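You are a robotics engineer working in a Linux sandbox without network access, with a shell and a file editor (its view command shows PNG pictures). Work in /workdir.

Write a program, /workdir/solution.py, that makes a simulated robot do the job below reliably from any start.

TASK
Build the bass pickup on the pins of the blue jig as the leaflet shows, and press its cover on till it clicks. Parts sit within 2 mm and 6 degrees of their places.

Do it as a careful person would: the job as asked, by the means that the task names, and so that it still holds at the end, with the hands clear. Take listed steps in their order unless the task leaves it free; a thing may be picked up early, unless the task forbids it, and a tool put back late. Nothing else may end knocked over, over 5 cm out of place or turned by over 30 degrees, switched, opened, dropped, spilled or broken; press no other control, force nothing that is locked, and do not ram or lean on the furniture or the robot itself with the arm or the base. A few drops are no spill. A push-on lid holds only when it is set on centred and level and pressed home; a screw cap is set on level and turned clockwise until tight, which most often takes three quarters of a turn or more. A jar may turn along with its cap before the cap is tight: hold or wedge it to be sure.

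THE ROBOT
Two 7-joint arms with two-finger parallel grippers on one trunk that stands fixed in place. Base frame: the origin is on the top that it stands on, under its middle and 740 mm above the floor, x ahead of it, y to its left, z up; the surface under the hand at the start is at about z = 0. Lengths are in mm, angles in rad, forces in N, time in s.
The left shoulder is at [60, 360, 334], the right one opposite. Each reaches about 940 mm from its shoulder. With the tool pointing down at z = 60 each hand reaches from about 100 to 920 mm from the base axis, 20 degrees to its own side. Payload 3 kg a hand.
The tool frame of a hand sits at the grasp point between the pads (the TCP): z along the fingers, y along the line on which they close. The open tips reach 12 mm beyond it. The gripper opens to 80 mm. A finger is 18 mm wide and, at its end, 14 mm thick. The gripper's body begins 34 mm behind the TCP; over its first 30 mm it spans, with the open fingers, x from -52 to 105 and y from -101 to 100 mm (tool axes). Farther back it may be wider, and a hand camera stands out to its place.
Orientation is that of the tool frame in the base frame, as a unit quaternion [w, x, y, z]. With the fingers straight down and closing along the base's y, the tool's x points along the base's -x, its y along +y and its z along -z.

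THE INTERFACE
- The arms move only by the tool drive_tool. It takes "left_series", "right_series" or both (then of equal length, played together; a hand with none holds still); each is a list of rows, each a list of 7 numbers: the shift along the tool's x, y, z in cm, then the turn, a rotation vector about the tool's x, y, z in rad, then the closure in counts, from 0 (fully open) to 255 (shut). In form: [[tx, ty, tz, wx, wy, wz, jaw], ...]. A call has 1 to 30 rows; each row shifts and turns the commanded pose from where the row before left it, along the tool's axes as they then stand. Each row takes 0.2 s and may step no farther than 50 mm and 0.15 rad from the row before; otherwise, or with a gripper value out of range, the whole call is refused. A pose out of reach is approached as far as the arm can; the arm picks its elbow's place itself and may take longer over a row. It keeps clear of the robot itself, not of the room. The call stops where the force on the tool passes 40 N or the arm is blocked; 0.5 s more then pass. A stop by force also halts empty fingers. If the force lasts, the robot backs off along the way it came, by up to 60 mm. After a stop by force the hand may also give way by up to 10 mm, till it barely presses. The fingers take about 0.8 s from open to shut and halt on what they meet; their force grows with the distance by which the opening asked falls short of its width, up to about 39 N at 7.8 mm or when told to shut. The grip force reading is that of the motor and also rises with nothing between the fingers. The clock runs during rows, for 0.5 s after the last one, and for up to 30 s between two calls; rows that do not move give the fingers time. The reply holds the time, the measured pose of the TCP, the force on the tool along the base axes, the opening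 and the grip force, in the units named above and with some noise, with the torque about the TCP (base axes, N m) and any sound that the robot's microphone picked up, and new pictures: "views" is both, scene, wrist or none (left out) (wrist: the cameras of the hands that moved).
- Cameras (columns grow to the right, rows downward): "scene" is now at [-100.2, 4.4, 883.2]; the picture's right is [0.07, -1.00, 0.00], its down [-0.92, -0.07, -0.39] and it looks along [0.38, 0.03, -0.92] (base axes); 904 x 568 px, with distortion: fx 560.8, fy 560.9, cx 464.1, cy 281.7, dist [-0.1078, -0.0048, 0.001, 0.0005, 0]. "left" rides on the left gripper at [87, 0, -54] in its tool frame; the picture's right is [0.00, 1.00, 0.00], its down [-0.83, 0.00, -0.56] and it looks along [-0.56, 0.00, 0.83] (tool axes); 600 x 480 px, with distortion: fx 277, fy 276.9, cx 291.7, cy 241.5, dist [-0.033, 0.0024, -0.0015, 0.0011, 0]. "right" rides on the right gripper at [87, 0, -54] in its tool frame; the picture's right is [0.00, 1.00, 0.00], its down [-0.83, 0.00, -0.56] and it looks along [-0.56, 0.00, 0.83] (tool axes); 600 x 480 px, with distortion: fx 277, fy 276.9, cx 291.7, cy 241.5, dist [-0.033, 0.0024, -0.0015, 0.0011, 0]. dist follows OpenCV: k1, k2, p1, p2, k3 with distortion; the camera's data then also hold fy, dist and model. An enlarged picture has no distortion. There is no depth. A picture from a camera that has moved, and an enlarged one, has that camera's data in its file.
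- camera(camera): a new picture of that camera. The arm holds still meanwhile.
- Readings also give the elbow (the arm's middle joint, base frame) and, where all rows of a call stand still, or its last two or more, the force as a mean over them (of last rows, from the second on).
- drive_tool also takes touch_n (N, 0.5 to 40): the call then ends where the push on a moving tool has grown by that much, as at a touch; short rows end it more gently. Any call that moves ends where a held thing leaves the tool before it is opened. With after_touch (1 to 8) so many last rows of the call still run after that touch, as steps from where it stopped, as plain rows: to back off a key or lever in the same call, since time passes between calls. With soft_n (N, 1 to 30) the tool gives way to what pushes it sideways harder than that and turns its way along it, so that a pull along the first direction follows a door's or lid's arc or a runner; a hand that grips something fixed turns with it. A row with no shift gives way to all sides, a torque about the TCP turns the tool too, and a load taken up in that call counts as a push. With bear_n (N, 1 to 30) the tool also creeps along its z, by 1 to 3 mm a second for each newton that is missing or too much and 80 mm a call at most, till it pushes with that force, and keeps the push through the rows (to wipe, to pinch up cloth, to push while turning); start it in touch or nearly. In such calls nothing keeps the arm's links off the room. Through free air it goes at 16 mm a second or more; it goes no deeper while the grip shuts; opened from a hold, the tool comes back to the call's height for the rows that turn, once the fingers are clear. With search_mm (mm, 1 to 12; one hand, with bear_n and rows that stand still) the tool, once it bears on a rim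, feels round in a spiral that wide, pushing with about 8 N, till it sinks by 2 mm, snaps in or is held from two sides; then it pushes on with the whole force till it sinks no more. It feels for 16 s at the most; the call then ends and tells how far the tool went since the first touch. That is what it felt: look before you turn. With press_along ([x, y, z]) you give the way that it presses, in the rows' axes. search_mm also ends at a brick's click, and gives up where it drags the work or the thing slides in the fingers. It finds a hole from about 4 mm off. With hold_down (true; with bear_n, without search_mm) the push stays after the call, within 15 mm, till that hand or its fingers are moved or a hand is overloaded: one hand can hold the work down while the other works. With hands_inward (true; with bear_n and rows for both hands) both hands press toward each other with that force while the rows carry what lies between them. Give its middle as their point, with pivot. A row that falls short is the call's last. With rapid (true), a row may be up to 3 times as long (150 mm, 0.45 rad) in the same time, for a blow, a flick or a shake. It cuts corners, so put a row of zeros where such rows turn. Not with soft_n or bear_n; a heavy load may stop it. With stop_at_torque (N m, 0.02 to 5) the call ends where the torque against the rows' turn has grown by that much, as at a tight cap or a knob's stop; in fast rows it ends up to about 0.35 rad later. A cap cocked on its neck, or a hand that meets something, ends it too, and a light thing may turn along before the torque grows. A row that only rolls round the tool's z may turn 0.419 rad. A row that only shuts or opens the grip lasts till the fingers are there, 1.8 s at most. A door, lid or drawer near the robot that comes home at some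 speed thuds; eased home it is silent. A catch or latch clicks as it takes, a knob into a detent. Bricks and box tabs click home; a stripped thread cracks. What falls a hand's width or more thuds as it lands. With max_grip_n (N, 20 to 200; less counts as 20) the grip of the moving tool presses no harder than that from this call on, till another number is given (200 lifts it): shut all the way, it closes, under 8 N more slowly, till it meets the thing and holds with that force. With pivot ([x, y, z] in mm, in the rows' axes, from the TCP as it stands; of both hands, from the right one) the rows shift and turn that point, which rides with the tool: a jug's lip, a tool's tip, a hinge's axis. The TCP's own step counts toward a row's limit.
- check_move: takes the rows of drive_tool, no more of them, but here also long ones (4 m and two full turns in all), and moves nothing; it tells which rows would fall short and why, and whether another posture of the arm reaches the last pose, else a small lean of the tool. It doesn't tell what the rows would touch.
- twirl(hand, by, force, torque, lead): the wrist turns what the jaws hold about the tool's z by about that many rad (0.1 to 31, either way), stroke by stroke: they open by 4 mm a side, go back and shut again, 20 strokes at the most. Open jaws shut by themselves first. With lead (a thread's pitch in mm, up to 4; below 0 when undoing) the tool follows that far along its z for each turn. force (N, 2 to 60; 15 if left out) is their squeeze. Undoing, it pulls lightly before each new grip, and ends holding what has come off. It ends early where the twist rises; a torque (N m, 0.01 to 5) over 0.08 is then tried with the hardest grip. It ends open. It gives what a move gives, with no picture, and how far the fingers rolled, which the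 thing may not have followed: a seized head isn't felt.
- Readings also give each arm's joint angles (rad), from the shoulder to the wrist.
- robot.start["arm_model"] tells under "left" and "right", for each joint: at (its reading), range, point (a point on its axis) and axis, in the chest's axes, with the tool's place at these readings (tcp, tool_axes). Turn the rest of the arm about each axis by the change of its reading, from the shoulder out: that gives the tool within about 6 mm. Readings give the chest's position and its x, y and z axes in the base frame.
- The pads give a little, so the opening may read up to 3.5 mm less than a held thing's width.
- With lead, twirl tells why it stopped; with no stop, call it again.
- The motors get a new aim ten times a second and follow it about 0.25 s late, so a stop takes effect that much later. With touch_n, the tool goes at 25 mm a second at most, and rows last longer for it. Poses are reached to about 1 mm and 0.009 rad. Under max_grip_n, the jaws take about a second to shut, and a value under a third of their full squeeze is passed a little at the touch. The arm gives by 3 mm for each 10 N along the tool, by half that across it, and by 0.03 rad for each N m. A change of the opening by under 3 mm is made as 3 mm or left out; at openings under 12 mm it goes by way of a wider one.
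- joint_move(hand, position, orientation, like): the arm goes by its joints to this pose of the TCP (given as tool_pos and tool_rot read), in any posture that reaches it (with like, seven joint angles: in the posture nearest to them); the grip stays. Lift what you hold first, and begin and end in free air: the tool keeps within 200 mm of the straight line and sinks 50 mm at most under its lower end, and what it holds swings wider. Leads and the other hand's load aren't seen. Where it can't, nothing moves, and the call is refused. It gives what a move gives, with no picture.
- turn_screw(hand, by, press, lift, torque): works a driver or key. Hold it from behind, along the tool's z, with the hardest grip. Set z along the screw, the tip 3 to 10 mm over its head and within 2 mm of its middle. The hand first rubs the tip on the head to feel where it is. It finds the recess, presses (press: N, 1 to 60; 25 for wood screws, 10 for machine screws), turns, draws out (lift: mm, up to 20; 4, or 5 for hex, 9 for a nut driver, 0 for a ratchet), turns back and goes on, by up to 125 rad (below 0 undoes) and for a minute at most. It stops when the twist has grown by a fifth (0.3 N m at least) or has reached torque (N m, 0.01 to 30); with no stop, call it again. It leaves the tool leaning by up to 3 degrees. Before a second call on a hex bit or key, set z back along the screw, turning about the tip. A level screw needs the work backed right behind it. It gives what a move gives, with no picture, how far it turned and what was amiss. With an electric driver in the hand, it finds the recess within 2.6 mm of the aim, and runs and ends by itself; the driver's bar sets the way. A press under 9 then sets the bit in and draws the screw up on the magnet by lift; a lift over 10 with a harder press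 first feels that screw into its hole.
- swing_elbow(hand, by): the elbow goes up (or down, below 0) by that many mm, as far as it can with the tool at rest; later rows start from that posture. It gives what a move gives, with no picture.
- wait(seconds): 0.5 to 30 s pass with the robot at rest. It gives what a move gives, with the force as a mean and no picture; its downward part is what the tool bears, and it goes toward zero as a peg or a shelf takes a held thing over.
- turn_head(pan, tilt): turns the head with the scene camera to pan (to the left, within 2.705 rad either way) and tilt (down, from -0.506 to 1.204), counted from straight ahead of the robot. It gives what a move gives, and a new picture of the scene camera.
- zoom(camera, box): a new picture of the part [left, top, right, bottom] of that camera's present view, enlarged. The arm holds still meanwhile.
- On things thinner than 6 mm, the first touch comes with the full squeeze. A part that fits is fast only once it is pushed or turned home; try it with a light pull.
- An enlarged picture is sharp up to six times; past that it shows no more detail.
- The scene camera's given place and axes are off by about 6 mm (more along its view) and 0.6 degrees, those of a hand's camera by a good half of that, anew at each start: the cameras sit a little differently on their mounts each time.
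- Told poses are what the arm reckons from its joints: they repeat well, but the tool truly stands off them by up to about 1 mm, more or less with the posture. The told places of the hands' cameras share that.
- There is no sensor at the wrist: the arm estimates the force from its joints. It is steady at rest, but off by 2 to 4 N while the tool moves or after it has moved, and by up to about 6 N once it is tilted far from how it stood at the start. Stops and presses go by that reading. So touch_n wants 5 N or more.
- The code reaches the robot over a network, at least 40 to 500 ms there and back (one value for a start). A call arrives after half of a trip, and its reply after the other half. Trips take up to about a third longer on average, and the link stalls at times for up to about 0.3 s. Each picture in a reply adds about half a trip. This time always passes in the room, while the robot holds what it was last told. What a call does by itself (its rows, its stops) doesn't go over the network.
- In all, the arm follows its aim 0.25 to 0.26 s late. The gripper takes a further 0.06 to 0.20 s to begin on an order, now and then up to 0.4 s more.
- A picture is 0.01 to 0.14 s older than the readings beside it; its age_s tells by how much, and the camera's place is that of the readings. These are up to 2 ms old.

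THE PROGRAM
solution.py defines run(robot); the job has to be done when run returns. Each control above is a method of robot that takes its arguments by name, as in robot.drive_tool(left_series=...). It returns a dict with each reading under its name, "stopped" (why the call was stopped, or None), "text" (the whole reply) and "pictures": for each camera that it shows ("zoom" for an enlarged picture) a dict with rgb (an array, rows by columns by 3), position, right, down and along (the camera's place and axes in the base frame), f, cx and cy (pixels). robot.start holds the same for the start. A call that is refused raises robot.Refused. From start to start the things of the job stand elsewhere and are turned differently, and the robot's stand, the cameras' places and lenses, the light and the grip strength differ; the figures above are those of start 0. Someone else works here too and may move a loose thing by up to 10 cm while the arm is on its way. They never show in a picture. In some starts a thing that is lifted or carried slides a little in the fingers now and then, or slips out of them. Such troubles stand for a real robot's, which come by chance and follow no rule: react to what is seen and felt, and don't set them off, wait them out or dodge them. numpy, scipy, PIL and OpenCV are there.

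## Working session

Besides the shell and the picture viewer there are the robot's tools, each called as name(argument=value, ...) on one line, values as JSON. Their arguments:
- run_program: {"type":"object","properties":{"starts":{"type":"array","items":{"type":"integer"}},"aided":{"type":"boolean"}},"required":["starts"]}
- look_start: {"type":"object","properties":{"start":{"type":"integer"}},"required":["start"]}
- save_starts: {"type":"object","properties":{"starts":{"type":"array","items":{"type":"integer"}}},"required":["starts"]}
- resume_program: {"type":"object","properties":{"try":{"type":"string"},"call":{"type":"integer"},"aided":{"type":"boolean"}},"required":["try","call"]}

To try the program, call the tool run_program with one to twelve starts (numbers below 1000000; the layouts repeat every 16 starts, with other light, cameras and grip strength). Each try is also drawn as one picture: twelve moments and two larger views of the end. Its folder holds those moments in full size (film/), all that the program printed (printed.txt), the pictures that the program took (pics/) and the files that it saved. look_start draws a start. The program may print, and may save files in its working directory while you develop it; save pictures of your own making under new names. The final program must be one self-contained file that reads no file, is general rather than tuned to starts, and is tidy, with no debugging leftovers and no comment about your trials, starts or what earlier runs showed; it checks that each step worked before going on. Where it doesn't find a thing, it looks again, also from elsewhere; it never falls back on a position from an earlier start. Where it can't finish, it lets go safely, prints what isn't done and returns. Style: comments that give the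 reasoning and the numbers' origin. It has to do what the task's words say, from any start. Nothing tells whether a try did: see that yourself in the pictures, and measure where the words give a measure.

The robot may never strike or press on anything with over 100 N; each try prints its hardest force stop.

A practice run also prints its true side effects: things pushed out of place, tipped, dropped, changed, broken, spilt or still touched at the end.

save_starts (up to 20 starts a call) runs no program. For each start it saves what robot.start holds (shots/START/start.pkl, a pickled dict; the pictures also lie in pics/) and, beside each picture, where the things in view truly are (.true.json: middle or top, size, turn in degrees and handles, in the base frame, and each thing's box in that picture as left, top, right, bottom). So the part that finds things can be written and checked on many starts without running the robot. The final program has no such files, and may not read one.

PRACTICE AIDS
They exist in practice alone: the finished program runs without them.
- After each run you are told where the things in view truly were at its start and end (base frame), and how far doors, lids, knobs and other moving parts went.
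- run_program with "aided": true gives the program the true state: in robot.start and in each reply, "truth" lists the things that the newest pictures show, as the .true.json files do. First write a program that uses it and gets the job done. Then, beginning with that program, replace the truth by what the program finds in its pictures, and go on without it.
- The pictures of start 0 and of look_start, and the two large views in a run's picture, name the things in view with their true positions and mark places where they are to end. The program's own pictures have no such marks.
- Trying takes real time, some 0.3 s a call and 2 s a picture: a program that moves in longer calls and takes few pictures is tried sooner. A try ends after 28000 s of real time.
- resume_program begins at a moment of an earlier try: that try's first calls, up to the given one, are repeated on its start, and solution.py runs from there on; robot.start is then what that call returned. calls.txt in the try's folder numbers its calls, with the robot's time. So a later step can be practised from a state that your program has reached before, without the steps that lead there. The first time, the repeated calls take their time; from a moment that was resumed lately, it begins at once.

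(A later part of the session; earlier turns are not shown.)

```bash
cd /workdir; cat dev/parts/70_plan.py
```

```text
# ---------------------------------------------------------------- choosing how to take a part
# Where a part goes: place is in the axes of the thing it sits on. Its underside is entry mm over
# that place when it can first meet a rim. On its way there the fingertips are tips mm over its
# underside, and at one of the offsets from its middle.
Seat = namedtuple("Seat", "shape base place entry tips offsets")
# A way to get at a thing: the tool's pose on it, the width that the pads meet there (0 where the
# shut fingertips slide it), the opening on the way down, and how many mm the tips press down.
Grip = namedtuple("Grip", "bias tool width opening press", defaults=[0])
# A grip, the arm and its posture HOVER mm above, and the pose that the thing is to be brought to.
Move = namedtuple("Move", "cost thing grip arm posture goal seated", defaults=[False])
# The width that the pads meet, and where along a part they may. Only the baseplate's end posts
# are high enough to grip.
GRIPS = {PLATE: (52.4, (38, -38)), SPACER: (6.8, (0, 20, -20, 37, -37)),
         MAGNET: (13.2, (0, 20, -20, 35, -35)), COIL: (23.7, (0, 19, -19, 32, -32)),
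         POLE: (9.4, (0, 3.5, -3.5, 5.5, -5.5)), COVER: (57.2, (0, 20, -20, 38, -38))}
# The leans, in degrees, between which the gripper's body keeps off the table while its tips are on it.
LOW, STEEP = -33, 51
# From where a hand faces a thing's long side, in degrees round it.
SQUARE, ASLANT = (90, 270), (55, 125, 235, 305)
PRESS = 2.5                               # mm of the arm's give, which are about 8 N


def fingertips(ground, yaw, offset, tips, lean):
    """The tool's pose with the fingertips' lowest edge tips mm over a level pose, and offset mm
    from it on the side away from the camera. A leaning pad grips near its low corner."""
    corner = -np.clip(lean / (30 * DEG), -1, 1) * 6
    height = tips + (9 - abs(corner)) * abs(np.sin(lean))
    return ground @ flat(0, 0, yaw) @ hand_pose((offset, 0, height), 0, lean) @ pose((-corner, 0, -TIP))


def hand_gaps(tools, solids):
    """A quick test of the gripper's body alone: its gap to the robot's fixed parts, or 0 where it
    comes too near to those or to the room."""
    balls = np.array([np.c_[apply(tool, LINKS[6][:, :3]), LINKS[6][:, 3]] for tool in tools])
    own = gaps(balls, KEEP_OFF)
    return own * (own > LEAST_GAP) * (solids.ball_gaps(balls) > 3)


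class Planner:
    """Finds the next move for a part: straight to its seat if an upright grip serves at both
    ends, else first to an open spot, carried or, where no grip fits, dragged."""

    def __init__(self, room, arms):
        self.room, self.arms = room, arms
        self.spots = np.zeros((0, 2))     # where the table was seen to be bare
        self.failed = []                  # tool poses at which something went wrong
        self.ghosts = []                  # things that a close look did not bear out

    def doubted(self, thing):
        return sum(ghost.shape is thing.shape and apart(ghost.at, thing.at) < 12 for ghost in self.ghosts)

    def failures_at(self, thing):
        return sum(np.hypot(*(tool[:2, 3] - thing.middle[:2])) < 10 + thing.shape.size[0] / 2 for tool in self.failed)

    def penalty(self, tool):
        """A cost that steers away from failed poses: it halves within 6 mm or 0.3 rad of one."""
        return sum(2.5 / (1 + (apart(tool, failed) / 6) ** 2 + (between(tool, failed)[3:] ** 2).sum() / 0.3 ** 2)
                   for failed in self.failed if apart(tool, failed) < 40)

    def grips(self, thing, heights, offsets, leans, yaws=(0, 180)):
        """The grips that have room, best first."""
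        shape, ground, solids, found = thing.shape, thing.ground, self.room.solids(thing), []
        standing_pole, lying_pole = (shape is POLE and thing.upright == up for up in (True, False))
        if standing_pole:
            # Any side will do; close by another thing or the robot, only those in line with that.
            near = min((t for t in self.room.things if t.shape is not POLE),
                       key=lambda t: Solids([(t.at, t.shape.boxes, 0)]).box_gaps(thing.at, POLE.boxes)[0])
            away = min(ground[:2, 3] - COLUMNS, key=np.linalg.norm)
            line, step = (np.arctan2(*away[::-1]), 7.5) if np.linalg.norm(away) < 135 else (yaw_of(near.at), 22.5)
            ground, yaws = flat(*ground[:2, 3], line, ground[2, 3]), np.arange(0, 360, step)
        for offset, tips, lean in itertools.product(offsets, heights, leans):
            tool = fingertips(LEVEL, 0, offset, tips, lean * DEG)
            # 5 mm of a pole's axis have to lie between the pads, 1.5 mm in from their edges.
            x, _, z = apply(inverse(tool), np.outer(np.arange(0.8, 23), (0, 0, 1))).T
            if standing_pole and ((abs(x) < 7.5) & (z < TIP - 1.5)).sum() < 5:
                continue
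            tools = [ground @ flat(0, 0, yaw * DEG) @ tool for yaw in yaws]
            for yaw, tool, own in zip(yaws, tools, hand_gaps(tools, solids)):
                # A lying pole may be taken by its ends, or askew: the closing pads turn it.
                end_on, askew = lying_pole and yaw % 180 == 90, lying_pole and yaw % 90 > 0
                width = GRIPS[shape][0] if thing.upright or lying_pole and not end_on else shape.size[2]
                # The fingers come down 1.5 to 4 mm wide of each side.
                down, span = [shifted(tool, z=z) for z in (0, 10, 20)] if own else [], width + 3 + 8 * askew
                gap = own and not (end_on and offset) and solids.box_gaps(down, finger_boxes(width, span)).min()
                if gap > 1:
                    # A part that reaches toward the camera is seen better.
                    bias = (abs(offset) - offset / 3) / shape.size[0] + abs(lean * DEG) + 0.2 * max(5 - gap, 0)
                    bias += 0.03 * (tips - min(heights)) + (end_on or askew) + squeeze(own) / 2 + self.penalty(tool)
                    found.append(Grip(bias, tool, width, span + min(2 * (gap - 1), 5)))
        return sorted(found, key=lambda grip: grip.bias)

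    def reach(self, arm, tool, solids):
        """The posture above a tool pose from which the arm gets down to it, and its cost. A
        camera that leans low starts from higher up, where it sees distances well."""
        found = arm.best_postures([tool, shifted(tool, z=HOVER + 110 * max(-tool[2, 0], 0))], solids)
        return (found[0][1], found[1]) if found else (None, np.inf)

    def best_move(self, thing, grips, goals):
        """The cheapest move by either arm, or None. goals(move, hold) gives a further cost and a
        pose for the thing when it is held so; the move's own cost is that of getting at it."""
        solids, moves, best, least = self.room.solids(thing), [], None, np.inf
        for grip, arm in itertools.product(grips[:600], self.arms):
            posture, cost = self.reach(arm, grip.tool, solids) if len(moves) < 32 else (None, 0)
            if posture is not None:
                cost += grip.bias + 0.25 * min(abs(posture - arm.joints).max(), 2) + 0.3 * arm.parked
                moves.append(Move(cost, thing, grip, arm, posture, None))
        for move in sorted(moves, key=lambda m: m.cost):
            if move.cost < least:
                extra, goal = goals(move, inverse(move.grip.tool) @ thing.at)
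                if goal is not None and move.cost + extra < least and move.arm.may_reach(move.posture, move.grip.tool):
                    best, least = move._replace(goal=goal), move.cost + extra
        return best

    def seat_grips(self, thing, seat):
        return self.grips(thing, [seat.tips], seat.offsets, [0])

    def to_seat(self, thing, seat):
        solids, known = self.room.solids(thing), {}

        def goals(move, hold):
            # Every part fits either way round, and a pole with any turn about its axis.
            spun = yaw_of(hand_pose((0, 0, 0), 0) @ hold) if thing.shape is POLE else 0
            ways = []
            for yaw in (0, np.pi):
                goal = seat.base.at @ pose(seat.place) @ flat(0, 0, yaw + spun)
                tool = goal @ inverse(hold)
                key = move.arm, *np.round(tool[:3], 1).ravel()
                if key not in known:
                    known[key] = self.reach(move.arm, shifted(tool, z=seat.entry / 2), solids)
                above, cost = known[key]
                if above is not None:
                    ways.append((1.5 * cost + 0.1 * abs(above - move.posture).max() + self.penalty(tool), goal))
            return min(ways, key=lambda way: way[0], default=(0, None))

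        move = thing.upright and self.best_move(thing, self.seat_grips(thing, seat), goals)
        return move and move._replace(seated=True)

    def open_spot(self, arm, posture, thing, hold, rest):
        """A pose for a held thing, resting as given on an open spot that this arm reaches; or None."""
        solids = self.room.solids(thing)
        balls = np.c_[self.spots, np.tile((5, thing.shape.size.max() / 2), (len(self.spots), 1))]
        room = self.room.solids(thing, floor=-200).ball_gaps(balls[:, None])
        # Both arms work best midway between the robot and the leaflets.
        awkward = np.hypot(*(self.spots - (310, 0.2 * arm.model.shoulder[1])).T) + np.maximum(self.spots[:, 0] - 350, 0)
        order = np.argsort(awkward + 6 * np.maximum(40 - room, 0))
        for spot in self.spots[order[room[order] > 20]][:36:3]:
            ways = []
            for yaw in np.arange(0, 360, 30) * DEG:
                goal = flat(*spot, yaw) @ rest
                tools = [goal @ inverse(hold)]
                if abs(rest[2, 2]) < 0.7:     # a pole that is put down lying has to be stood up from there
                    tools.append(fingertips(flat(*spot, yaw), 0, 5, 1, STEEP * DEG))
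                if hand_gaps(tools, solids).all() and solids.box_gaps(tools, finger_boxes(0, 30)).min() > 3:
                    postures, costs = zip(*(self.reach(arm, tool, solids) for tool in tools))
                    if np.isfinite(sum(costs)):
                        ways.append((sum(costs) + 0.1 * abs(postures[0] - posture).max() + self.penalty(tools[0]), goal))
            if ways:
                return min(ways, key=lambda way: way[0])[1]
        return None

    def carried(self, thing, _=None):
        """A move by any grip to an open spot."""
        heights, yaws = [3.5], (0, 180)
        if thing.shape is POLE:
            heights, yaws = [8, 12, 15] if thing.upright else [1.5, 3], (0, 22, 90, 158, 180, 202, 270, 338)
        elif thing.perched:
            heights = np.arange(3.5, thing.shape.size[2 if thing.upright else 1] - 2, 2)
        elif not thing.upright:
            return None
        grips = self.grips(thing, heights, GRIPS[thing.shape][1], (0, 15, -15, 30, -28, 45, STEEP, 55, 60, 65), yaws)
        return self.best_move(thing, grips, lambda move, hold: (0, self.open_spot(move.arm, move.posture, thing, hold, thing.rest)))

    def stood_up(self, thing, _=None):
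        """Taken at one end of the hand's lean and set down at the other, a lying pole is 6 degrees
        from upright; it rights itself from up to 17."""
        def goals(move, hold):
            turned = hand_pose((0, 0, 0), 0, LOW * DEG) @ hold
            low_end = apply(turned, [(0, 0, 0), (0, 0, POLE.size[2])])
            x, y, z = low_end[low_end[:, 2].argmin()]
            return 0, self.open_spot(move.arm, move.posture, thing, hold, shifted(turned, -x, -y, 0.4 - z))

        if thing.shape is POLE and not (thing.upright or thing.perched):
            return self.best_move(thing, self.grips(thing, [1], [5], [STEEP]), goals)

    def dragged(self, thing, seat):
        """A move that slides a part with the shut fingertips to where a grip fits. That takes the
        gripper's short side, not its long one, near whatever was in the way. The tips push from
        behind or, where they have no room, press on the top. A push also tips a part off its
        narrow side. A spacer is nearly square: only a press rolls it over, and always does."""
        if thing.shape in (POLE, PLATE):
            return None
        solids, start, grips = self.room.solids(thing), thing.at, []
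        ground = flat(*thing.middle[:2], yaw_of(start))
        side = apply(inverse(ground), thing.corners())[:, 1].max()
        top = thing.middle[2] + thing.shape.size[2 if thing.upright else 1] / 2
        for yaw, lean, on_top in itertools.product(SQUARE, (0, -8, -16, -25), (False, True)):
            # 6 mm down its side, a leaning finger's face lies about as far from its pad's point.
            offset, tips = (0, top) if on_top else (side + 11.5 + 0.1 * lean, top - 6)
            tool = fingertips(ground, yaw * DEG, offset, tips, lean * DEG)
            gap = hand_gaps([tool], solids)[0] and solids.box_gaps(tool, finger_boxes(0))[0]
            if gap > 1 and (thing.shape is not SPACER or on_top != thing.upright):
                grips.append(Grip(0.04 * abs(lean) + 1.5 * on_top + self.penalty(tool), tool, 0, 0, PRESS * on_top))
        tight = min(solids.box_gaps(shifted(start, z=3), thing.shape.boxes)[0] - 0.5, 4)

        def goals(move, hold):
            ways = range(-90, 91, 15) if move.grip.press else range(-30, 31, 15)
            for far, way in sorted(itertools.product(range(25, 160, 15), ways), key=lambda s: s[0] + 0.3 * abs(s[1])):
                step = far * flat(0, 0, yaw_of(move.grip.tool) + way * DEG)[:2, 0]
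                path = [shifted(start, *(step * share)) for share in np.linspace(0, 1, far // 6)]
                tools = [at @ inverse(hold) for at in path]
                if (solids.box_gaps([shifted(at, z=3) for at in path], thing.shape.boxes).min() > tight
                        and solids.box_gaps(tools, finger_boxes(0)).min() > 1 and hand_gaps(tools, solids).all()):
                    # It may lag behind the fingers, so a grip has to fit 10 mm short of the end, too.
                    fits = True
                    for thing.at in (shifted(ground, *step), shifted(ground, *step - 10 * unit(step))):
                        fits = fits and self.seat_grips(thing, seat)
                    thing.at = start
                    if fits and move.arm.best_postures(tools[::3], solids):
                        return 0, path[-1]
            return 0, None

        return self.best_move(thing, sorted(grips, key=lambda grip: grip.bias), goals)

    def coaxed(self, thing, seat):
        """A part that has caught on a rim of its seat leans away from that rim. The shut
        fingertips press on its top and slide it 3 mm that way."""
        if thing.shape in (POLE, PLATE) or not thing.upright or apart(thing.at, seat.base.at @ pose(seat.place)) > 4:
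            return None
        _, width, height = thing.shape.size
        top = thing.middle[2] + height / 2 + abs(thing.at[2, :2]) @ (14.5, min(9, width / 2))
        tools = [fingertips(flat(*thing.middle[:2], yaw_of(thing.at)), yaw * DEG, 0, top, 0) for yaw in SQUARE]
        move = self.best_move(thing, [Grip(self.penalty(tool), tool, 0, 0, PRESS) for tool in tools],
                              lambda *_: (0, shifted(thing.at, *3 * unit(thing.at[:2, 2]))))
        return move and move._replace(seated=True)

    def glanced(self, thing, _=None):
        """A move that only brings a camera over a part: seen from close by, it may offer a grip."""
        ground = flat(*thing.middle[:2], 0, thing.corners()[:, 2].max())
        grips = [Grip(abs(lean), fingertips(ground, yaw * DEG, 20, 10, lean), 0, 0)
                 for lean in (0, STEEP * DEG) for yaw in range(0, 360, 30)]
        return not thing.exact and self.best_move(thing, grips, lambda *_: (0, thing.at))

    def next_move(self, seat):
        """The next move toward getting a part onto this seat."""
        # The nearest go first, which clears the way to the others; those that gave trouble last.
        things = sorted(self.room.loose(seat.shape),
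                        key=lambda t: apart(t.at, seat.base.at) + 1000 * (self.failures_at(t) + self.doubted(t)))
        if not things:
            raise Setback(f"no loose {seat.shape.name} is in sight")
        # One that has fallen on the jig is in the way of the others.
        things = [t for t in things if t.perched and t.middle[2] > JIG.size[2] and not self.doubted(t)] or things
        for thing in things:
            # An easy grip costs 1 or 2, a leaning one 1 more. A dear one is weighed against detours.
            moves = []
            for detour, way in ((0, self.coaxed), (0, self.to_seat), (-1, self.stood_up), (2, self.carried),
                                (3, self.dragged), (50, self.glanced)):
                move = all(cost > 2 + detour for cost, _ in moves) and way(thing, seat)
                if move:
                    moves.append((move.cost + detour, move))
            if moves:
                return min(moves, key=lambda priced: priced[0])[1]
        # Nothing gets at any of them: clear away what lies round the first.
        for thing in sorted(self.room.loose(*GRIPS), key=lambda t: apart(t.at, things[0].at)):
            gap = apart(thing.at, things[0].at)
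            move = thing not in things and gap < 150 and self.carried(thing)
            if move and apart(move.goal, things[0].at) > gap + 30:
                return move
        raise Setback(f"no grip fits the {seat.shape.name}")
```

```bash
cd /workdir; cat dev/parts/75_eyes.py
```

```text
# ---------------------------------------------------------------- keeping track of the room
# What lies about, big things first: what is found hides and rules out what is looked for later.
COUNTS = {JIG: 1, BLOCK: 1, COVER: 1, PLATE: 1, COIL: 2, MAGNET: 1, SPACER: 2, POLE: 8}
TABLE = (-20, -1000), (680, 520)


def patch(xs, ys):
    """The corners of a rectangle on the table."""
    return np.array([(x, y, 0) for x in xs for y in ys], float)


class Eyes:
    """Keeps the room up to date: roughly by the scene camera, finely by the hands' cameras."""

    def __init__(self, robot, room, arms, planner):
        self.robot, self.room, self.arms, self.planner = robot, room, arms, planner
        self.scene = np.eye(4)            # from the told scene camera to the true one, in plan
        self.doubt = 25.0                 # 6 mm and 0.6 degrees, twice over, seen from 900 mm
        lens = robot.start["pictures"]["scene"]
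        self.eye, along = np.array(lens["position"]), np.array(lens["along"])
        self.centre = (self.eye - along * self.eye[2] / along[2])[:2]   # of the work: where the head looks

    def hiders(self, arm, view, *but):
        return self.room.hiders(*but) + [(view.tool, finger_boxes(arm.width))]

    def calibrate(self, arm):
        """Find where the hand's camera truly sits, from how it sees its own open fingers."""
        fingers = OpenFingers()
        points = fingers.outline(None)[0]
        views = [arm.look(apply(arm.tool, points[points[:, 1] * side > 0]), 9) for side in SIDES]
        for view in views:
            view.pose, view.eye = CAMERA, CAMERA[:3, 3]
        # Its told place is off by about 2 mm across its view and 5 mm along it: search five times that.
        guesses = [np.mean([sweep(fingers, pose(along * CAMERA[:3, 2]), view, [], 12, 0) for view in views], 0)
                   for along in np.arange(-24, 25, 3)]
        at, support = best_fit(fingers, guesses, (4, 4, 4, 0.35, 0.35, 0.35), views, (), 1.2)
        if support < 0.6:
            raise Setback(f"the {arm.side} camera does not make out its fingers")
        arm.mount = inverse(CAMERA) @ inverse(at) @ CAMERA

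    # ---- from afar
    def scene_view(self, points=None):
        lens = self.robot.start["pictures"]["scene"]
        size, centre = np.array(lens["rgb"].shape[1::-1]), np.array([lens["cx"], lens["cy"]])
        low, high = size * 0, size
        if points is not None:
            ray = (View(lens, self.scene @ told_camera(lens)).pixels(points) - centre) / lens["f"]
            uv = centre + ray * lens["f"] * (1 + lens["dist"][0] * np.minimum((ray ** 2).sum(1, keepdims=True), 1.5))
            low, high = np.clip(uv.min(0), 0, size - 60), np.clip(uv.max(0), 60, size)
        picture = self.robot.zoom(camera="scene", box=[*low.tolist(), *high.tolist()])["pictures"]["zoom"]
        return View(picture, self.scene @ told_camera(picture))

    def map(self, views, hiders=()):
        spheres = [MAST[MAST[:, 2] < 400], BASES] + [np.hstack(arm.model.spheres(arm.joints))[0] for arm in self.arms]
        return Map(views, *TABLE, self.centre, np.vstack(spheres), hiders)

    def maps(self):
        """The table as the scene camera sees it; then, for what the arms' bases hide from that
        one, as each hand sees it when it looks back at its base, and when it looks ahead."""
        for arm in self.arms:
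            arm.travel(PARKED)
        tiles = [patch(xs, self.centre[1] + np.array(ys))
                 for xs in ((-10, 320), (280, 610)) for ys in ((-540, -30), (-110, 400))]
        table = self.map([self.scene_view(points) for points in tiles + [None]])
        self.room.fixtures = [(at, boxes, doubt + self.doubt) for at, boxes, doubt in table.fixtures()]
        self.planner.spots = table.spots()
        yield table
        for (turn, bands), arm in itertools.product(((-np.pi, ((-20, 230), (190, 440))), (0, ((350, 620),))), self.arms):
            arm.set_opening(80)
            arm.travel(PARKED + np.eye(7)[6] * turn)
            views = [arm.look(patch(xs, arm.model.shoulder[1] + np.array(ys)), 0)
                     for xs in bands for ys in ((-350, -90), (-130, 130), (90, 350))]
            table = self.map(views, [(views[0].tool, finger_boxes(80))])
            arm.travel(PARKED)
            yield table

    def survey(self, counts):
        """Find the loose things anew. One that a close look did not bear out is kept as something
        to steer round, but the search goes on as if it were missing."""
        before, tables = self.room.things, []
        things = [t for t in before if t.perched or t.fitted]

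        def missing():
            return {shape: count - sum(t.shape is shape and not self.planner.doubted(t) for t in things)
                    for shape, count in counts.items()}

        for table in self.maps():
            self.planner.ghosts = [ghost for ghost in self.planner.ghosts if not table.is_bare(ghost)]
            wanted = missing()
            for thing in self.planner.ghosts:
                wanted[thing.shape] += wanted[thing.shape] > 0
            things += table.find(wanted, things)
            # What is not made out stays where it was last seen, unless the table is bare there.
            for thing in before:
                if missing().get(thing.shape, 0) > 0 and not (table.is_bare(thing) or any(map(thing.overlaps, things))):
                    things.append(thing)
            self.room.things, before = things, []
            if max(missing().values()) <= 0:
                break
            tables.append(table)
        for table, shape in itertools.product(tables, self.room.fallen):
            sure = [t for t in things if t.shape is not shape or not self.planner.doubted(t)]
            thing = missing()[shape] > 0 and table.find_fallen(shape, sure)
            if thing:
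                self.room.things = things = sure + [thing]
                self.planner.ghosts = [ghost for ghost in self.planner.ghosts if ghost.shape is not shape]
        # A part's own place is a spot, too, once it is lifted.
        own = [t.middle[:2] for t in self.room.loose(*GRIPS) if not t.perched]
        self.planner.spots = np.vstack([self.planner.spots, *own])

    def find_jig(self):
        """Find the jig and measure it by hand; the difference corrects the scene camera."""
        self.survey({JIG: 1})
        if not self.room.things:
            raise Setback("the jig is not in sight")
        jig = self.room.things[0]
        seen, arm = level(jig.at), self.view_from_side(jig, 60)
        for radius in (40, 4):
            view = arm.look(jig.corners(), radius)
            if not jig.measure(view, self.hiders(arm, view, jig), radius, 3 * DEG):
                raise Setback("the jig does not show from close by")
        jig.fitted = True
        self.scene, self.doubt = flat(0, 0, 0, -jig.at[2, 3]) @ level(jig.at) @ inverse(seen) @ flat(0, 0, 0, seen[2, 3]), 0.0
        self.centre = jig.at[:2, 3]
        return jig

    # ---- from close by
    def view_from_side(self, thing, tips, yaws=SQUARE + ASLANT):
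        """Bring a hand over a thing with its camera beside it, where heights show best."""
        solids, ways = self.room.solids(), []
        for arm, yaw in itertools.product(self.arms, yaws):
            posture, cost = self.planner.reach(arm, fingertips(level(thing.at), yaw * DEG, -15, tips, 0), solids)
            if posture is not None:
                ways.append((cost + 0.3 * abs(posture - arm.joints).max() + 2 * arm.parked + 2 * (yaw in ASLANT), arm, posture))
        if not ways:
            raise Setback("no hand gets a view of the jig")
        _, arm, posture = min(ways, key=lambda way: way[0])
        arm.other.travel(PARKED)
        arm.set_opening(80)
        arm.travel(posture)
        return arm

    def disbelieve(self, thing):
        self.room.things.remove(thing)
        self.planner.ghosts.append(thing)

    def examine(self, arm, thing):
        """Measure a loose thing from above it, and with it those round it."""
        view, rough = arm.look(thing.corners(), 30), thing.middle
        hiders, ways = self.hiders(arm, view, thing), [thing]
        if thing.shape in self.room.fallen and not thing.exact:
            ways += ways_to_rest(thing, self.eye, [t for t in self.room.things if t is not thing])
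        for radius in (11, 25):
            found = [way for way in ways if way.measure(view, hiders, radius, 6 * DEG)]
            if found:
                break
        else:
            self.disbelieve(thing)
            raise Setback(f"the {thing.shape.name} is not where it was seen")
        # A pose that is free to rise and tilt matches a little better by that alone.
        best = max(found, key=lambda way: way.support - 0.05 * way.perched)
        thing.at, thing.perched = best.at, best.perched
        self.planner.ghosts = [ghost for ghost in self.planner.ghosts if apart(ghost.at, thing.at) > 12]
        error, thing.exact = (thing.middle - rough)[:2] * (not thing.exact), True
        near = [t for t in self.room.things if not (t.exact or t.fitted) and apart(t.at, thing.at) < 60 + t.shape.size[0]]
        if near:
            view = arm.look(np.vstack([t.corners() for t in near]), 6)
        for other in near:
            other.at = shifted(other.at, *error * (np.hypot(*error) < 6))
            if view.shows(other.corners()).mean() > 0.7:
                other.exact = other.measure(view, self.hiders(arm, view, other), 6, 3 * DEG)

    def check_hold(self, arm):
        """Measure the held part in the fingers. It can slide along the pads and turn between them."""
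        thing = arm.held
        view = arm.look(thing.corners(), 8)
        hiders, round_ = self.hiders(arm, view, thing), thing.shape is POLE
        at, support = fit(thing.shape, view.tool @ arm.hold, (1.5, 1.5, 0.6, 1, 1, 0.01) if round_ else (1.5, 1, 0.6, 1, 0.25, 1),
                          [view], hiders, 1.2)
        if support < 0.8:
            slides = itertools.product((0, -2.5, 2.5, -5, 5), (0, 2.5, 5), (0, -4, 4, -8, 8))
            guesses = [view.tool @ pose((x, 0, 8 + z), (0, turn * DEG, 0)) @ pose((0, 0, -8)) @ arm.hold for x, z, turn in slides]
            slid = best_fit(thing.shape, guesses, (2, 2, 2, 3, 3, 0.01) if round_ else (3, 1, 2, 1, 3, 1), [view], hiders, 2.0)
            at, support = slid if slid[1] > support + 0.08 else (at, support)
        if support < 0.55:
            raise Setback(f"the {thing.shape.name} does not show in the fingers")
        arm.hold = inverse(view.tool) @ at
        thing.at = arm.tool @ arm.hold

    def check_base(self, arm, base, *but):
        """Measure what a part goes on. All that sits on the jig moves with it, since the looks
        differ by the errors of arm and camera."""
        view = arm.look(base.corners(), 6)
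        hiders = self.hiders(arm, view, base, *but)
        guess = sweep(base.shape, level(base.at), view, hiders, 3, DEG)
        at, support = fit(base.shape, guess, (3, 3, 0.7, 0.2, 0.2, 2), [view], hiders, 0.8)
        if support < 0.55:
            raise Setback(f"the {base.shape.name} does not show on the jig")
        change = at @ inverse(base.at)
        for thing in self.room.things:
            if thing.fitted:
                thing.at = change @ thing.at

    def check_seat(self, thing, seat):
        """Measure a part that was let go over its place, and again from elsewhere if that leaves a
        doubt. Whether it sits there: a rim that it may have caught on lifts one side by 3 mm or more."""
        thing.at, thing.perched, sits = seat.base.at @ pose(seat.place), True, None
        doubt = np.array((0.3, 0.3, 2, 1, 1, 0.01) if thing.shape is POLE else (0.6, 0.3, 1.5, 0.5, 2, 0.3))
        caught = [pose((0, 0, z)) for z in np.arange(0, seat.entry + 2, 2)]
        caught += [pose((0, side, 1.5), (side * 3 / thing.shape.size[1], 0, 0)) for side in SIDES]
        for yaws in (SQUARE + ASLANT, ASLANT):
            arm = self.view_from_side(seat.base, 15, yaws)
            self.check_base(arm, seat.base)
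            goal = seat.base.at @ pose(seat.place)
            view = arm.look(np.vstack([thing.corners(goal @ way) for way in caught]), 5)
            hiders = self.hiders(arm, view, thing)
            at, support = fit(thing.shape, goal, doubt, [view], hiders, 1.2)
            if support < 0.8:
                raised = best_fit(thing.shape, [goal @ way for way in caught], 2 * doubt, [view], hiders, 2.0)
                at, support = raised if raised[1] > support + 0.08 else (at, support)
            if support > 0.55:
                thing.at = at
                sits = apart(at, goal) < 1.8 and abs(thing.corners() - thing.corners(goal))[:, 2].max() < 2
            if sits and support > 0.75:
                break
        if not sits:
            thing.exact = False
            self.room.fallen.add(thing.shape)
        if sits is None and not thing.fitted:
            self.room.lose(thing)
        return bool(sits)
```

```bash
cd /workdir; cat dev/parts/80_job.py; cat dev/spy.py dev/s5.py dev/drop.py dev/sp.sh
```

```text
# ---------------------------------------------------------------- the job
# Where to try again when a part meets a rim: mm along and across it, about its play in the seat.
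NUDGES = ((0, 0), (0, 0), (0.7, 0), (-0.7, 0), (0, 0.5), (0, -0.5), (1.4, 0), (-1.4, 0))
PLAY = 5.0
ROUNDS = 12


class Unfinished(Exception):
    """A step failed in every round."""


class Job:
    """Builds the pickup part by part, with one arm at a time."""

    def __init__(self, robot):
        self.robot, self.room, readings = robot, Room(), dict(robot.start)
        self.arms = [Arm(robot, side, self.room, readings) for side in ("right", "left")]
        self.arms[0].other, self.arms[1].other = self.arms[::-1]
        self.planner = Planner(self.room, self.arms)
        self.eyes = Eyes(robot, self.room, self.arms, self.planner)
        self.stale = True                 # the table has to be looked over before the next move

    def build(self):
        """The leaflet's steps. The places follow from the parts' sizes."""
        # Until the leaflets are seen, the hands keep out of the room that they may take.
        self.room.fixtures = [(LEVEL, np.array([[(450, -900, 0), (900, 900, 270)]]), 0)]
        for arm in self.arms:
            self.insist(f"setting up the {arm.side} arm", self.set_up, arm)
        jig = self.insist("finding the jig", self.eyes.find_jig)
        plate = self.fit_part(Seat(PLATE, jig, (0, 0, 19.3), entry=9, tips=4, offsets=[-38]))
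        for side in SIDES:
            self.fit_part(Seat(SPACER, plate, (0, side * 20.95, 1.9), entry=12.5, tips=3.6, offsets=[0, 20, -20]))
        self.fit_part(Seat(MAGNET, plate, (0, 0, 1.9), entry=12.5, tips=5, offsets=[0, 20, -20]))
        # One finger of the second coil comes down over the first, so that coil is held higher.
        coils = [self.fit_part(Seat(COIL, plate, (0, -ROW_Y, 9.8), entry=4.6, tips=6, offsets=[0, 19, -19])),
                 self.fit_part(Seat(COIL, plate, (0, ROW_Y, 9.8), entry=13, tips=10, offsets=[0, 19, -19]))]
        for coil, x in itertools.product(coils, POLE_XS):
            self.fit_part(Seat(POLE, coil, (x, 0, -5), entry=18, tips=17, offsets=GRIPS[POLE][1]))
        seat = Seat(COVER, plate, (0, 0, 1.9), entry=27, tips=8, offsets=[0])
        self.insist("checking the cover", self.eyes.check_seat, self.fit_part(seat), seat)

    def insist(self, what, step, *details):
        """Repeat a step till it gives a result, from cleared hands after each setback."""
        troubled = False
        for _ in range(ROUNDS):
            try:
                if troubled:
                    self.clear_hands()
                troubled, result = False, step(*details)
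                if result:
                    return result
            except (Setback, self.robot.Refused) as why:
                print(f"{what}: {why}")
                troubled = self.stale = True
        raise Unfinished(what)

    def set_up(self, arm):
        arm.drive((shifted(arm.aim, z=max(0, 350 - arm.aim[2, 3])), 40))
        arm.travel(PARKED)
        self.eyes.calibrate(arm)
        return True

    def fit_part(self, seat):
        thing = self.insist(f"fitting the {seat.shape.name}", self.make_move, seat)
        print(f"the {seat.shape.name} is fitted")
        return thing

    def make_move(self, seat):
        """One move toward filling a seat. Gives the part once it sits there."""
        if self.stale:
            self.eyes.survey(COUNTS)
            self.stale = False
        move = self.planner.next_move(seat)
        try:
            move = self.approach(move, seat)
            (self.take if move.grip.width else self.drag)(move)
            if move.arm.held:
                return self.insert(move, seat) if move.seated else self.put_down(move.arm, move.goal)
            if move.seated and not move.grip.width:
                return self.confirm(move.thing, seat)
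        except Setback:
            self.planner.failed.append(move.grip.tool)
            raise

    # ---- getting hold of a part
    def approach(self, move, seat):
        """Bring a hand over a part and look at it, till the best move starts from right there."""
        for _ in range(5):
            arm, last = move.arm, move
            arm.other.travel(PARKED)
            arm.set_opening(80)
            arm.travel(move.posture)
            self.eyes.examine(arm, move.thing)
            move = self.planner.next_move(seat)
            if move.thing is last.thing and move.arm is arm:
                arm.travel(move.posture)
                return move
        raise Setback("each look changes the plan")

    def come_down(self, move):
        """Lower the fingers from the hover to the grip, feeling for anything in their way."""
        arm, tool = move.arm, move.grip.tool
        arm.opening = move.grip.opening
        arm.drive((shifted(tool, z=HOVER), 10), (shifted(tool, z=HOVER), 10))
        if not arm.can_drive(tool):
            raise Setback("the arm cannot get down to it")
        arm.drive((shifted(tool, z=6), 5), (tool, 3), touch_n=8)
        if np.linalg.norm(between(tool, arm.tool)[:3]) > (4 if move.thing.perched else 2):
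            raise Setback("the fingers met something on their way down")

    def take(self, move):
        arm, thing = move.arm, move.thing
        self.come_down(move)
        arm.set_opening(0)
        # The pads give, so the opening reads up to 3.5 mm less than the width.
        if not -3.5 < arm.width - move.grip.width < 1.5:
            why = Setback(f"the fingers closed to {arm.width} mm, which is not the {thing.shape.name}")
            arm.set_opening(max(move.grip.opening, arm.width + 5))
            self.eyes.disbelieve(thing)
            raise why
        # Only its width tells a spacer that lies on its side: 7.8 reads as 6.5, and 6.8 as 5.5.
        rolled = thing.shape is SPACER and thing.upright and arm.width > 6
        if rolled:
            thing.at = thing.at @ lying(SPACER)
        if rolled and not thing.perched:
            arm.set_opening(move.grip.opening)
        else:
            arm.take_up(thing)
        arm.rise()
        if rolled and arm.held:
            raise Setback("the spacer is on its side")

    def drag(self, move):
        arm = move.arm
        self.come_down(move)
        start = shifted(move.grip.tool, z=-move.grip.press)
        end = move.goal @ inverse(move.thing.at) @ start
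        reply = arm.drive((start, 1), (end, 4), touch_n=20)
        # The tips draw back first, so that they do not lift the part's edge.
        arm.drive((shifted(arm.aim, *unit(start[:2, 3] - end[:2, 3]) * 3 * (not move.grip.press)), 2))
        arm.rise()
        # Whether the part came along shows only in a new look; if not, the next try differs.
        self.planner.failed.append(move.grip.tool)
        self.room.lose(move.thing)
        self.stale = True
        if reply["stopped"]:
            raise Setback("the drag was stopped")

    # ---- getting rid of it
    def carry(self, arm, goal):
        """Bring the held part to HOVER mm over a pose, and see how it lies in the fingers then."""
        posture, _ = self.planner.reach(arm, goal @ inverse(arm.hold), self.room.solids(arm.held))
        if posture is None:
            raise Setback("the arm cannot bring it there")
        arm.travel(posture)

    def put_down(self, arm, goal):
        thing = arm.held
        self.carry(arm, goal)
        tool = goal @ inverse(arm.hold)
        arm.drive((shifted(tool, z=8), 5), (shifted(tool, z=-0.7), 1.5), touch_n=8)
        arm.let_go(12)
        arm.rise()
        stands = thing.shape is POLE and abs(goal[2, 2]) > 0.7
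        thing.at, thing.exact, thing.perched = flat(*thing.middle[:2]) if stands else goal, False, False

    def lower(self, move, seat):
        """Lower the held part into its seat, as far as the fingers have room."""
        arm, thing, base = move.arm, move.thing, seat.base
        place = inverse(base.at) @ move.goal
        self.carry(arm, shifted(move.goal, z=seat.entry / 2))
        for nudge in NUDGES:
            self.eyes.check_hold(arm)
            self.eyes.check_base(arm, base)
            goal = base.at @ flat(*nudge) @ place
            tool, heights = goal @ inverse(arm.hold), np.arange(0, seat.entry, 0.25)
            room = self.room.solids(thing).box_gaps([shifted(tool, z=z) for z in heights],
                                                    finger_boxes(move.grip.width, move.grip.width + PLAY))
            low = heights[np.argmax(room > min(0.4, room.max() - 0.01))]
            over = shifted(tool, z=seat.entry + 4)
            if arm.drive((shifted(over, z=12), 5), (over, 4), touch_n=12)["stopped"]:
                raise Setback(f"something is in the way of the {thing.shape.name}")
            # The arm follows its aim to about 1 mm, and the seats have less play: aim off by as much.
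            tool = shifted(tool, *np.clip(over - arm.tool, -2, 2)[:2, 3])
            arm.drive((shifted(tool, z=seat.entry + 2), 1.5), (shifted(tool, z=low), 1.5), touch_n=12)
            short = thing.at[2, 3] - goal[2, 3] - low
            if thing.shape is COVER and short < 4.5:
                arm.drive(*[(arm.aim, 1)] * 12, bear_n=28)
            if arm.clicked if thing.shape is COVER else short < 1.6:
                return
            arm.rise()
        raise Setback(f"the {thing.shape.name} does not go in")

    def insert(self, move, seat):
        arm, thing = move.arm, move.thing
        try:
            self.lower(move, seat)
            arm.let_go(PLAY)
        except Setback:
            # A part that slips out right over its seat may well have fallen into it.
            if arm.held or thing.shape is COVER or apart(thing.at, move.goal) > 5:
                raise
        arm.rise()
        return self.confirm(thing, seat)

    def confirm(self, thing, seat):
        if thing not in self.room.things:
            self.room.things.append(thing)
        # A cover that has clicked is never taken again: the pickup would come off the jig with it.
        thing.fitted = thing.shape is COVER or self.eyes.check_seat(thing, seat)
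        if not thing.fitted:
            raise Setback(f"the {thing.shape.name} does not sit at its place")
        return thing

    def clear_hands(self):
        """Lift the hands away, and put what they hold on an open spot."""
        for arm in self.arms:
            if arm.tool[2, 3] < 90:
                arm.rise()
            if arm.held:
                goal = self.planner.open_spot(arm, arm.joints, arm.held, arm.hold, arm.rest)
                if goal is None:
                    raise Setback(f"there is no room to put the {arm.held.shape.name} down")
                self.put_down(arm, goal)
        for arm in self.arms:
            arm.travel(PARKED)


def run(robot):
    job = Job(robot)
    try:
        job.build()
        print("the pickup is built and its cover has clicked")
    except Unfinished as step:
        print(f"not done: {step}, and the steps after it")
    try:
        job.insist("clearing the hands", lambda: job.clear_hands() or True)
    except Unfinished as step:
        print(f"not done: {step}")
# ---- DEV ONLY: instrumentation
import pickle, time, sys, traceback
np.set_printoptions(precision=2,suppress=True,linewidth=220)
SPY=dict(n=0,t=0,log=[],quiet=0,rd={})
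def p6(a): return np.r_[a[:3,3],Rotation.from_matrix(a[:3,:3]).as_euler('xyz',degrees=True)]
def d6(a,b):
    d=between(a,b); d[3:]/=DEG; return d
_print=print
_spyfile=[]
def print(*a):
    if not _spyfile: _spyfile.append(open('spy.txt','w'))
    _print('[%d %.0fs]'%(SPY['n'],SPY['t']),*a,flush=True,file=_spyfile[0])
    if len(a)==1 and not a[0].startswith(' ') and 'is fitted' not in a[0]: _print('[%d]'%SPY['n'],a[0][:110])
class SpyRobot:
    def __init__(s,r): s.r=r; s.start=r.start; s.Refused=r.Refused
    def __getattr__(s,name):
        def call(**k):
            SPY['n']+=1
            try: r=getattr(s.r,name)(**k)
            except s.r.Refused as e:
                SPY['n']-=1; print('  REFUSED',name,str(e)[:150],k.get('hand'),np.array(SPY['rd'].get(k.get('hand','')+'_joint angles',0)),np.array(k.get('like',0))); raise
            SPY['rd'].update(r)
            SPY['t']=r.get('time',SPY['t'])
            if 'pictures' in r and 'zoom' in r['pictures']: r['pictures']['zoom']['n']=SPY['n']
            side=k.get('hand') or ('left' if 'left_series' in k else 'right')
            if name=='check_move':
                if 'fall short' in r['text']: print('  check',r['text'][:200])
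            elif name!='zoom':
                extra=[l for l in r['text'].split('\n') if l and not l.startswith(('time','left_','right_','chest','head','truth','[','right joints','left joints','stops so far'))]
                if r.get('stopped') or extra or 'bear_n' in k: print('  ',name,side,' / '.join(extra).replace('the force on the tool changed by as much as was asked; the commanded pose now lies on the row','TOUCH')[:330],'F',r[side+'_force'],'w',r[side+'_gripper_width'])
                if 'left the tool' in (r.get('stopped') or ''):
                    SPY['n']+=2; s.r.wait(seconds=1); t=s.r.camera(camera=side); print('  SLIP at',r[side+'_tool_pos'],[(x['name'],x['centre'],x['yaw'],x['tilt']) for x in t.get('truth',[]) if np.hypot(*(np.array(x['centre'])-r[side+'_tool_pos'])[:2])<90])
            return r
        return call
_View=View.__init__
def _vi(s,picture,camera): _View(s,picture,camera); s.n=picture.get('n',0)
View.__init__=_vi
_fit,_best=fit,best_fit
def _rec(shape,guess,at,sup,views,hiders,doubt):
    who=[f.name for f in traceback.extract_stack() if f.name in('calibrate','find_jig','examine','check_hold','check_base','check_seat','merit')]
    if 'merit' in who or SPY['quiet']: return
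    v=views[0]; name=getattr(shape,'name','fingers')
    print('   fit',who[-1] if who else '',name,'pic',v.n,'sup %.2f'%sup,'d',d6(guess,at),'at',p6(at))
    SPY['log'].append(dict(who=who,n=v.n,f=v.f,c=v.centre,pose=v.pose,tool=getattr(v,'tool',None),shape=name,guess=guess,at=at,sup=sup,hiders=list(hiders),doubt=doubt))
def fit(shape,guess,doubt,views,hiders=(),reach=1.5):
    at,sup=_fit(shape,guess,doubt,views,hiders,reach); _rec(shape,guess,at,sup,views,hiders,doubt); return at,sup
def best_fit(shape,guesses,doubt,views,hiders,reach):
    SPY['quiet']+=1
    try: at,sup=_best(shape,guesses,doubt,views,hiders,reach)
    finally: SPY['quiet']-=1
    _rec(shape,guesses[0],at,sup,views,hiders,doubt); return at,sup
def _wrap(cls,name,after):
    f=getattr(cls,name)
    def g(s,*a,**k):
        t0=time.process_time(); r=f(s,*a,**k); after(s,r,time.process_time()-t0,*a,**k); return r
    setattr(cls,name,g)
_wrap(Planner,'next_move',lambda s,m,dt,seat: print(' PLAN',m.thing.shape.name,m.thing.middle[:2].round(),'' if m.thing.upright else 'LYING','seat' if m.seated else 'carry' if m.grip.width else 'drag',m.arm.side,'lean %.0f'%(np.arcsin(m.grip.tool[2,0])/DEG),'yaw %.0f'%(wrap(yaw_of(m.grip.tool)+np.pi)/DEG),'open %.1f'%m.grip.opening,'cost %.1f'%m.cost,'to',m.goal[:2,3].round(),'q',m.posture,'%.1fs'%dt))
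_wrap(Map,'find',lambda s,F,dt,c,k: print(' FIND',{x.name:n for x,n in c.items() if n>0},'->',' '.join('%s%s(%.0f,%.0f|%.0f)'%(f.shape.name[:2],'' if f.upright else 'L',*f.middle[:2],100*f.support) for f in F),'%.1fs'%dt))
def _drv(s,r,dt,*legs,**o):
    if o: print('   drive',o,'off',d6(legs[-1][0],s.tool),'F',s.read('force'),'T',s.read('ft_torque'),'z %.1f'%s.tool[2,3])
_wrap(Arm,'drive',_drv)
_wrap(Arm,'take_up',lambda s,r,dt,t: print('   took',t.shape.name,'w',s.width,'hold',p6(s.hold)))
_wrap(Eyes,'check_seat',lambda s,r,dt,t,seat: print('  SEAT',t.shape.name,r,d6(seat.base.at@pose(seat.place),t.at)))
_wrap(Map,'find_fallen',lambda s,t,dt,shape,k: print(' FALLEN',shape.name,t and (p6(t.at),t.support),'%.1fs'%dt))
_wrap(Eyes,'find_jig',lambda s,r,dt: print(' scene corr',p6(s.scene),'jig',p6(r.at)))
_nm=Planner.next_move
def _nm2(s,seat):
    try: return _nm(s,seat)
    except Setback as e:
        SPY['lost']=SPY.get('lost',0)+1
        if SPY['lost']>=2: raise Unfinished('DEV '+str(e))
        raise
Planner.next_move=_nm2
_run=run
def run(robot):
    try: _run(SpyRobot(robot))
    except Exception: print(' ',traceback.format_exc()); _print('CRASH',traceback.format_exc()[-350:])
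    finally:
        pickle.dump(SPY['log'],open('log.pkl','wb'))
__n=__name__; __name__='x'
exec(open('/workdir/dev/s4.py').read())
import os
class FakeRobot:
    def __init__(s,rd): s.start=rd
    def check_move(s,**k): return dict(text='ok')
def world(n):
    f='/workdir/dev/cache%d.pkl'%n
    if not os.path.exists(f):
        M=make(n); F=M.find({**COUNTS,POLE:8},[]); T=[t for t in truth(n) if t['name'] in NAMES]
        off=np.median([min((f.middle[:2]-t['centre'][:2] for t in T if NAMES[t['name']] is f.shape),key=np.linalg.norm) for f in F if f.shape not in(JIG,BLOCK,POLE)],0)
        D=flat(*-off); things=[]
        for t in T: things.append((NAMES[t['name']].name,flat(*t['centre'][:2],t['yaw']*DEG)@(lying(POLE) if t['tilt']>45 else LEVEL)))
        for t in F:
            t.at=D@t.at
            if not t.upright and t.support>.43 and t.middle[0]>20 and abs(t.middle[1])<380:
                for i,(nm,a) in enumerate(things):
                    if nm=='pole' and np.hypot(*(Thing(POLE,a).middle-t.middle)[:2])<10: things[i]=('pole',flat(*Thing(POLE,a).middle[:2],yaw_of(t.ground))@lying(POLE))
            if t.upright and t.support>.6 and abs(t.middle[1])<450 and not any(nm==t.shape.name and np.hypot(*(Thing(t.shape,a).middle-t.middle)[:2])<12 for nm,a in things) and not (t.shape is POLE and t.middle[1]>300): things.append((t.shape.name,flat(*t.at[:2,3],yaw_of(t.at))))
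        if not any(nm=='block' for nm,_ in things): things.append(('block',flat(F[0].at[0,3]-90,F[0].at[1,3]-160,np.pi/2)))
        fx=[(D@a,b,d) for a,b,d in M.fixtures()]
        ok=cv2.erode(np.uint8(M.bare),np.ones((15,15)))[::16,::16]>0
        pickle.dump((things,fx,M.places[::16,::16][ok][:,:2]-off,log(n)['rd']),open(f,'wb'))
    things,fx,spots,rd=pickle.load(open(f,'rb'))
    SH={s.name:s for s in COUNTS}
    room=Room(); room.fixtures=fx; room.things=[Thing(SH[nm],a) for nm,a in things]
    arms=[Arm(FakeRobot(rd),s,room,dict(rd)) for s in('left','right')]; arms[0].other,arms[1].other=arms[1],arms[0]
    P=Planner(room,arms); P.spots=spots
    return room,arms,P
def seats(jig):
    plate=yield Seat(PLATE,jig,(0,0,19.3),9,4,[-38])
    for s in SIDES: yield Seat(SPACER,plate,(0,s*20.95,1.9),12.5,3.6,[0,20,-20])
    yield Seat(MAGNET,plate,(0,0,1.9),12.5,5,[0,20,-20])
    c1=yield Seat(COIL,plate,(0,-12.2,9.8),4.6,6,[0,19,-19])
    c2=yield Seat(COIL,plate,(0,12.2,9.8),13,10,[0,19,-19])
    for c in(c1,c2):
        for x in POLE_XS: yield Seat(POLE,c,(x,0,-5),18,17,GRIPS[POLE][1])
    yield Seat(COVER,plate,(0,0,1.9),27,8,[0])
def lean_of(T): return np.arcsin(T[2,0])/DEG
if __n=='__main__':
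  for n in map(int,sys.argv[1:]):
    room,arms,P=world(n); jig=room.loose(JIG)[0]; jig.fitted=True; g=seats(jig); th=None; out=[]; T0=time.time()
    while True:
        try: seat=g.send(th)
        except StopIteration: break
        for k in range(6):
            t0=time.time()
            try: m=P.next_move(seat)
            except Setback as e:
                out.append('\n     <<%s %.0fs>>'%(e,time.time()-t0)); th=(room.loose(seat.shape) or [Thing(POLE,LEVEL)])[0]; break
            th=m.thing
            if m.seated: out.append('%s%s%.1f'%(seat.shape.name[0],m.arm.side[0].upper(),m.cost)); break
            out.append('\n     <%s %s%s: %s %s lean %.0f cost %.1f to %s tilt %.0f %.0fs>'%(th.shape.name,th.middle[:2].round(),'' if th.upright else ' LYING','carry' if m.grip.width else 'DRAG z%.0f'%(m.grip.tool[2,3]-th.shape.size[2]),m.arm.side,lean_of(m.grip.tool),m.cost,m.goal[:2,3].round(),np.arccos(np.clip(m.goal[2,2],-1,1))/DEG,time.time()-t0))
            out.append('yaw %.0f fix %.0f near %s'%(yaw_of(th.ground)/DEG,Solids([(a,b,0) for a,b,_ in room.fixtures]).box_gaps(th.at,th.shape.boxes)[0],sorted((round(Solids([(t.at,t.shape.boxes,0)]).box_gaps(th.at,th.shape.boxes)[0]),t.shape.name) for t in room.things if t is not th)[:2]))
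            th.at=m.goal
            if th.shape is POLE and abs(th.at[2,2])>.7: th.at=flat(*th.middle[:2])
        th.at=seat.base.at@pose(seat.place); th.fitted=True
    print(n%16,'%.0fs'%(time.time()-T0),*out,flush=True)
# ---- DEV ONLY: drops and misplacements on purpose
MODE=dict(p=0.25,most=3,miss=0,poles=0.12)
_rng=[]; _drops=[]
def rng(job):
    if not _rng: _rng.append(np.random.default_rng(int(abs(np.array(job.robot.start['pictures']['scene']['position'])).sum()*10)))
    return _rng[0]
_carry=Job.carry
def carry(s,arm,goal):
    r=rng(s); th=arm.held
    if len(_drops)<MODE['most'] and r.random()<(MODE['poles'] if th.shape is POLE else MODE['p']):
        share=r.choice([r.uniform(0,1),r.uniform(.7,1),1.0]); share=min(share,1)
        at=blend(th.at,shifted(goal,z=HOVER),share); at[:3,3]=th.at[:3,3]*(1-share)+shifted(goal,z=HOVER)[:3,3]*share+(*r.normal(size=2)*5,10)
        at[2,3]=max(at[2,3],65)
        q,_=s.planner.reach(arm,shifted(at,z=-HOVER)@inverse(arm.hold),s.room.solids(th,floor=-100))
        if q is not None:
            arm.travel(q); _drops.append(th.shape.name)
            k=arm.side+'_series'
            s.robot.drive_tool(**{k:[[0,0,0,0,0,0,int(255*(1-(arm.span+4)/80))]]*2})
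            rep=s.robot.drive_tool(**{k:[[0,0,0,0,0,0,255]]}); SPY['n']+=1
            t=s.robot.r.camera(camera=arm.side)
            near=[(x['name'][-8:],np.round(x['centre']).tolist(),round(x['yaw']),round(x['tilt'])) for x in t.get('truth',[]) if th.shape.name in x['name'] and np.hypot(*(np.array(x['centre'])-th.middle)[:2])<70]
            print('DROP %s at %s: %s'%(th.shape.name,th.middle.round(),near[:2]))
            arm.opening=0; arm.note(rep)
    return _carry(s,arm,goal)
Job.carry=carry
_lower=Job.lower; _missed=set()
def lower(s,move,seat):
    _lower(s,move,seat)
    th=move.thing; key=(th.shape.name,seat.place)
    if th.shape in(SPACER,MAGNET,COIL) and key not in _missed and rng(s).random()<MODE['miss']:
        _missed.add(key); arm=move.arm; r=rng(s)
        along=r.random()<.4; d=r.choice([-1,1])*r.uniform(1.3,2.2)
        up=seat.entry+1 if along or th.shape is COIL else 3.5
        v=seat.base.at[:3,0 if along else 1]*d
        arm.drive((shifted(arm.aim,z=up),3),(shifted(arm.aim,v[0],v[1],up),1))
        print('MISS %s %s %.1f'%(th.shape.name,'along' if along else 'across',d))
Job.lower=lower
#!/bin/bash
# sp.sh RUN from to [grep]
awk -v a=$2 -v b=$3 '{n=substr($1,2)+0} n>=a&&n<=b' /workdir/runs/*$1/spy.txt | grep -E "${4:-.}" | sed -E 's/ +/ /g; s/\[ /[/g; s/ \]/]/g; s/ [0-9]+s\]/]/' | cut -c1-${W:-190}
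```

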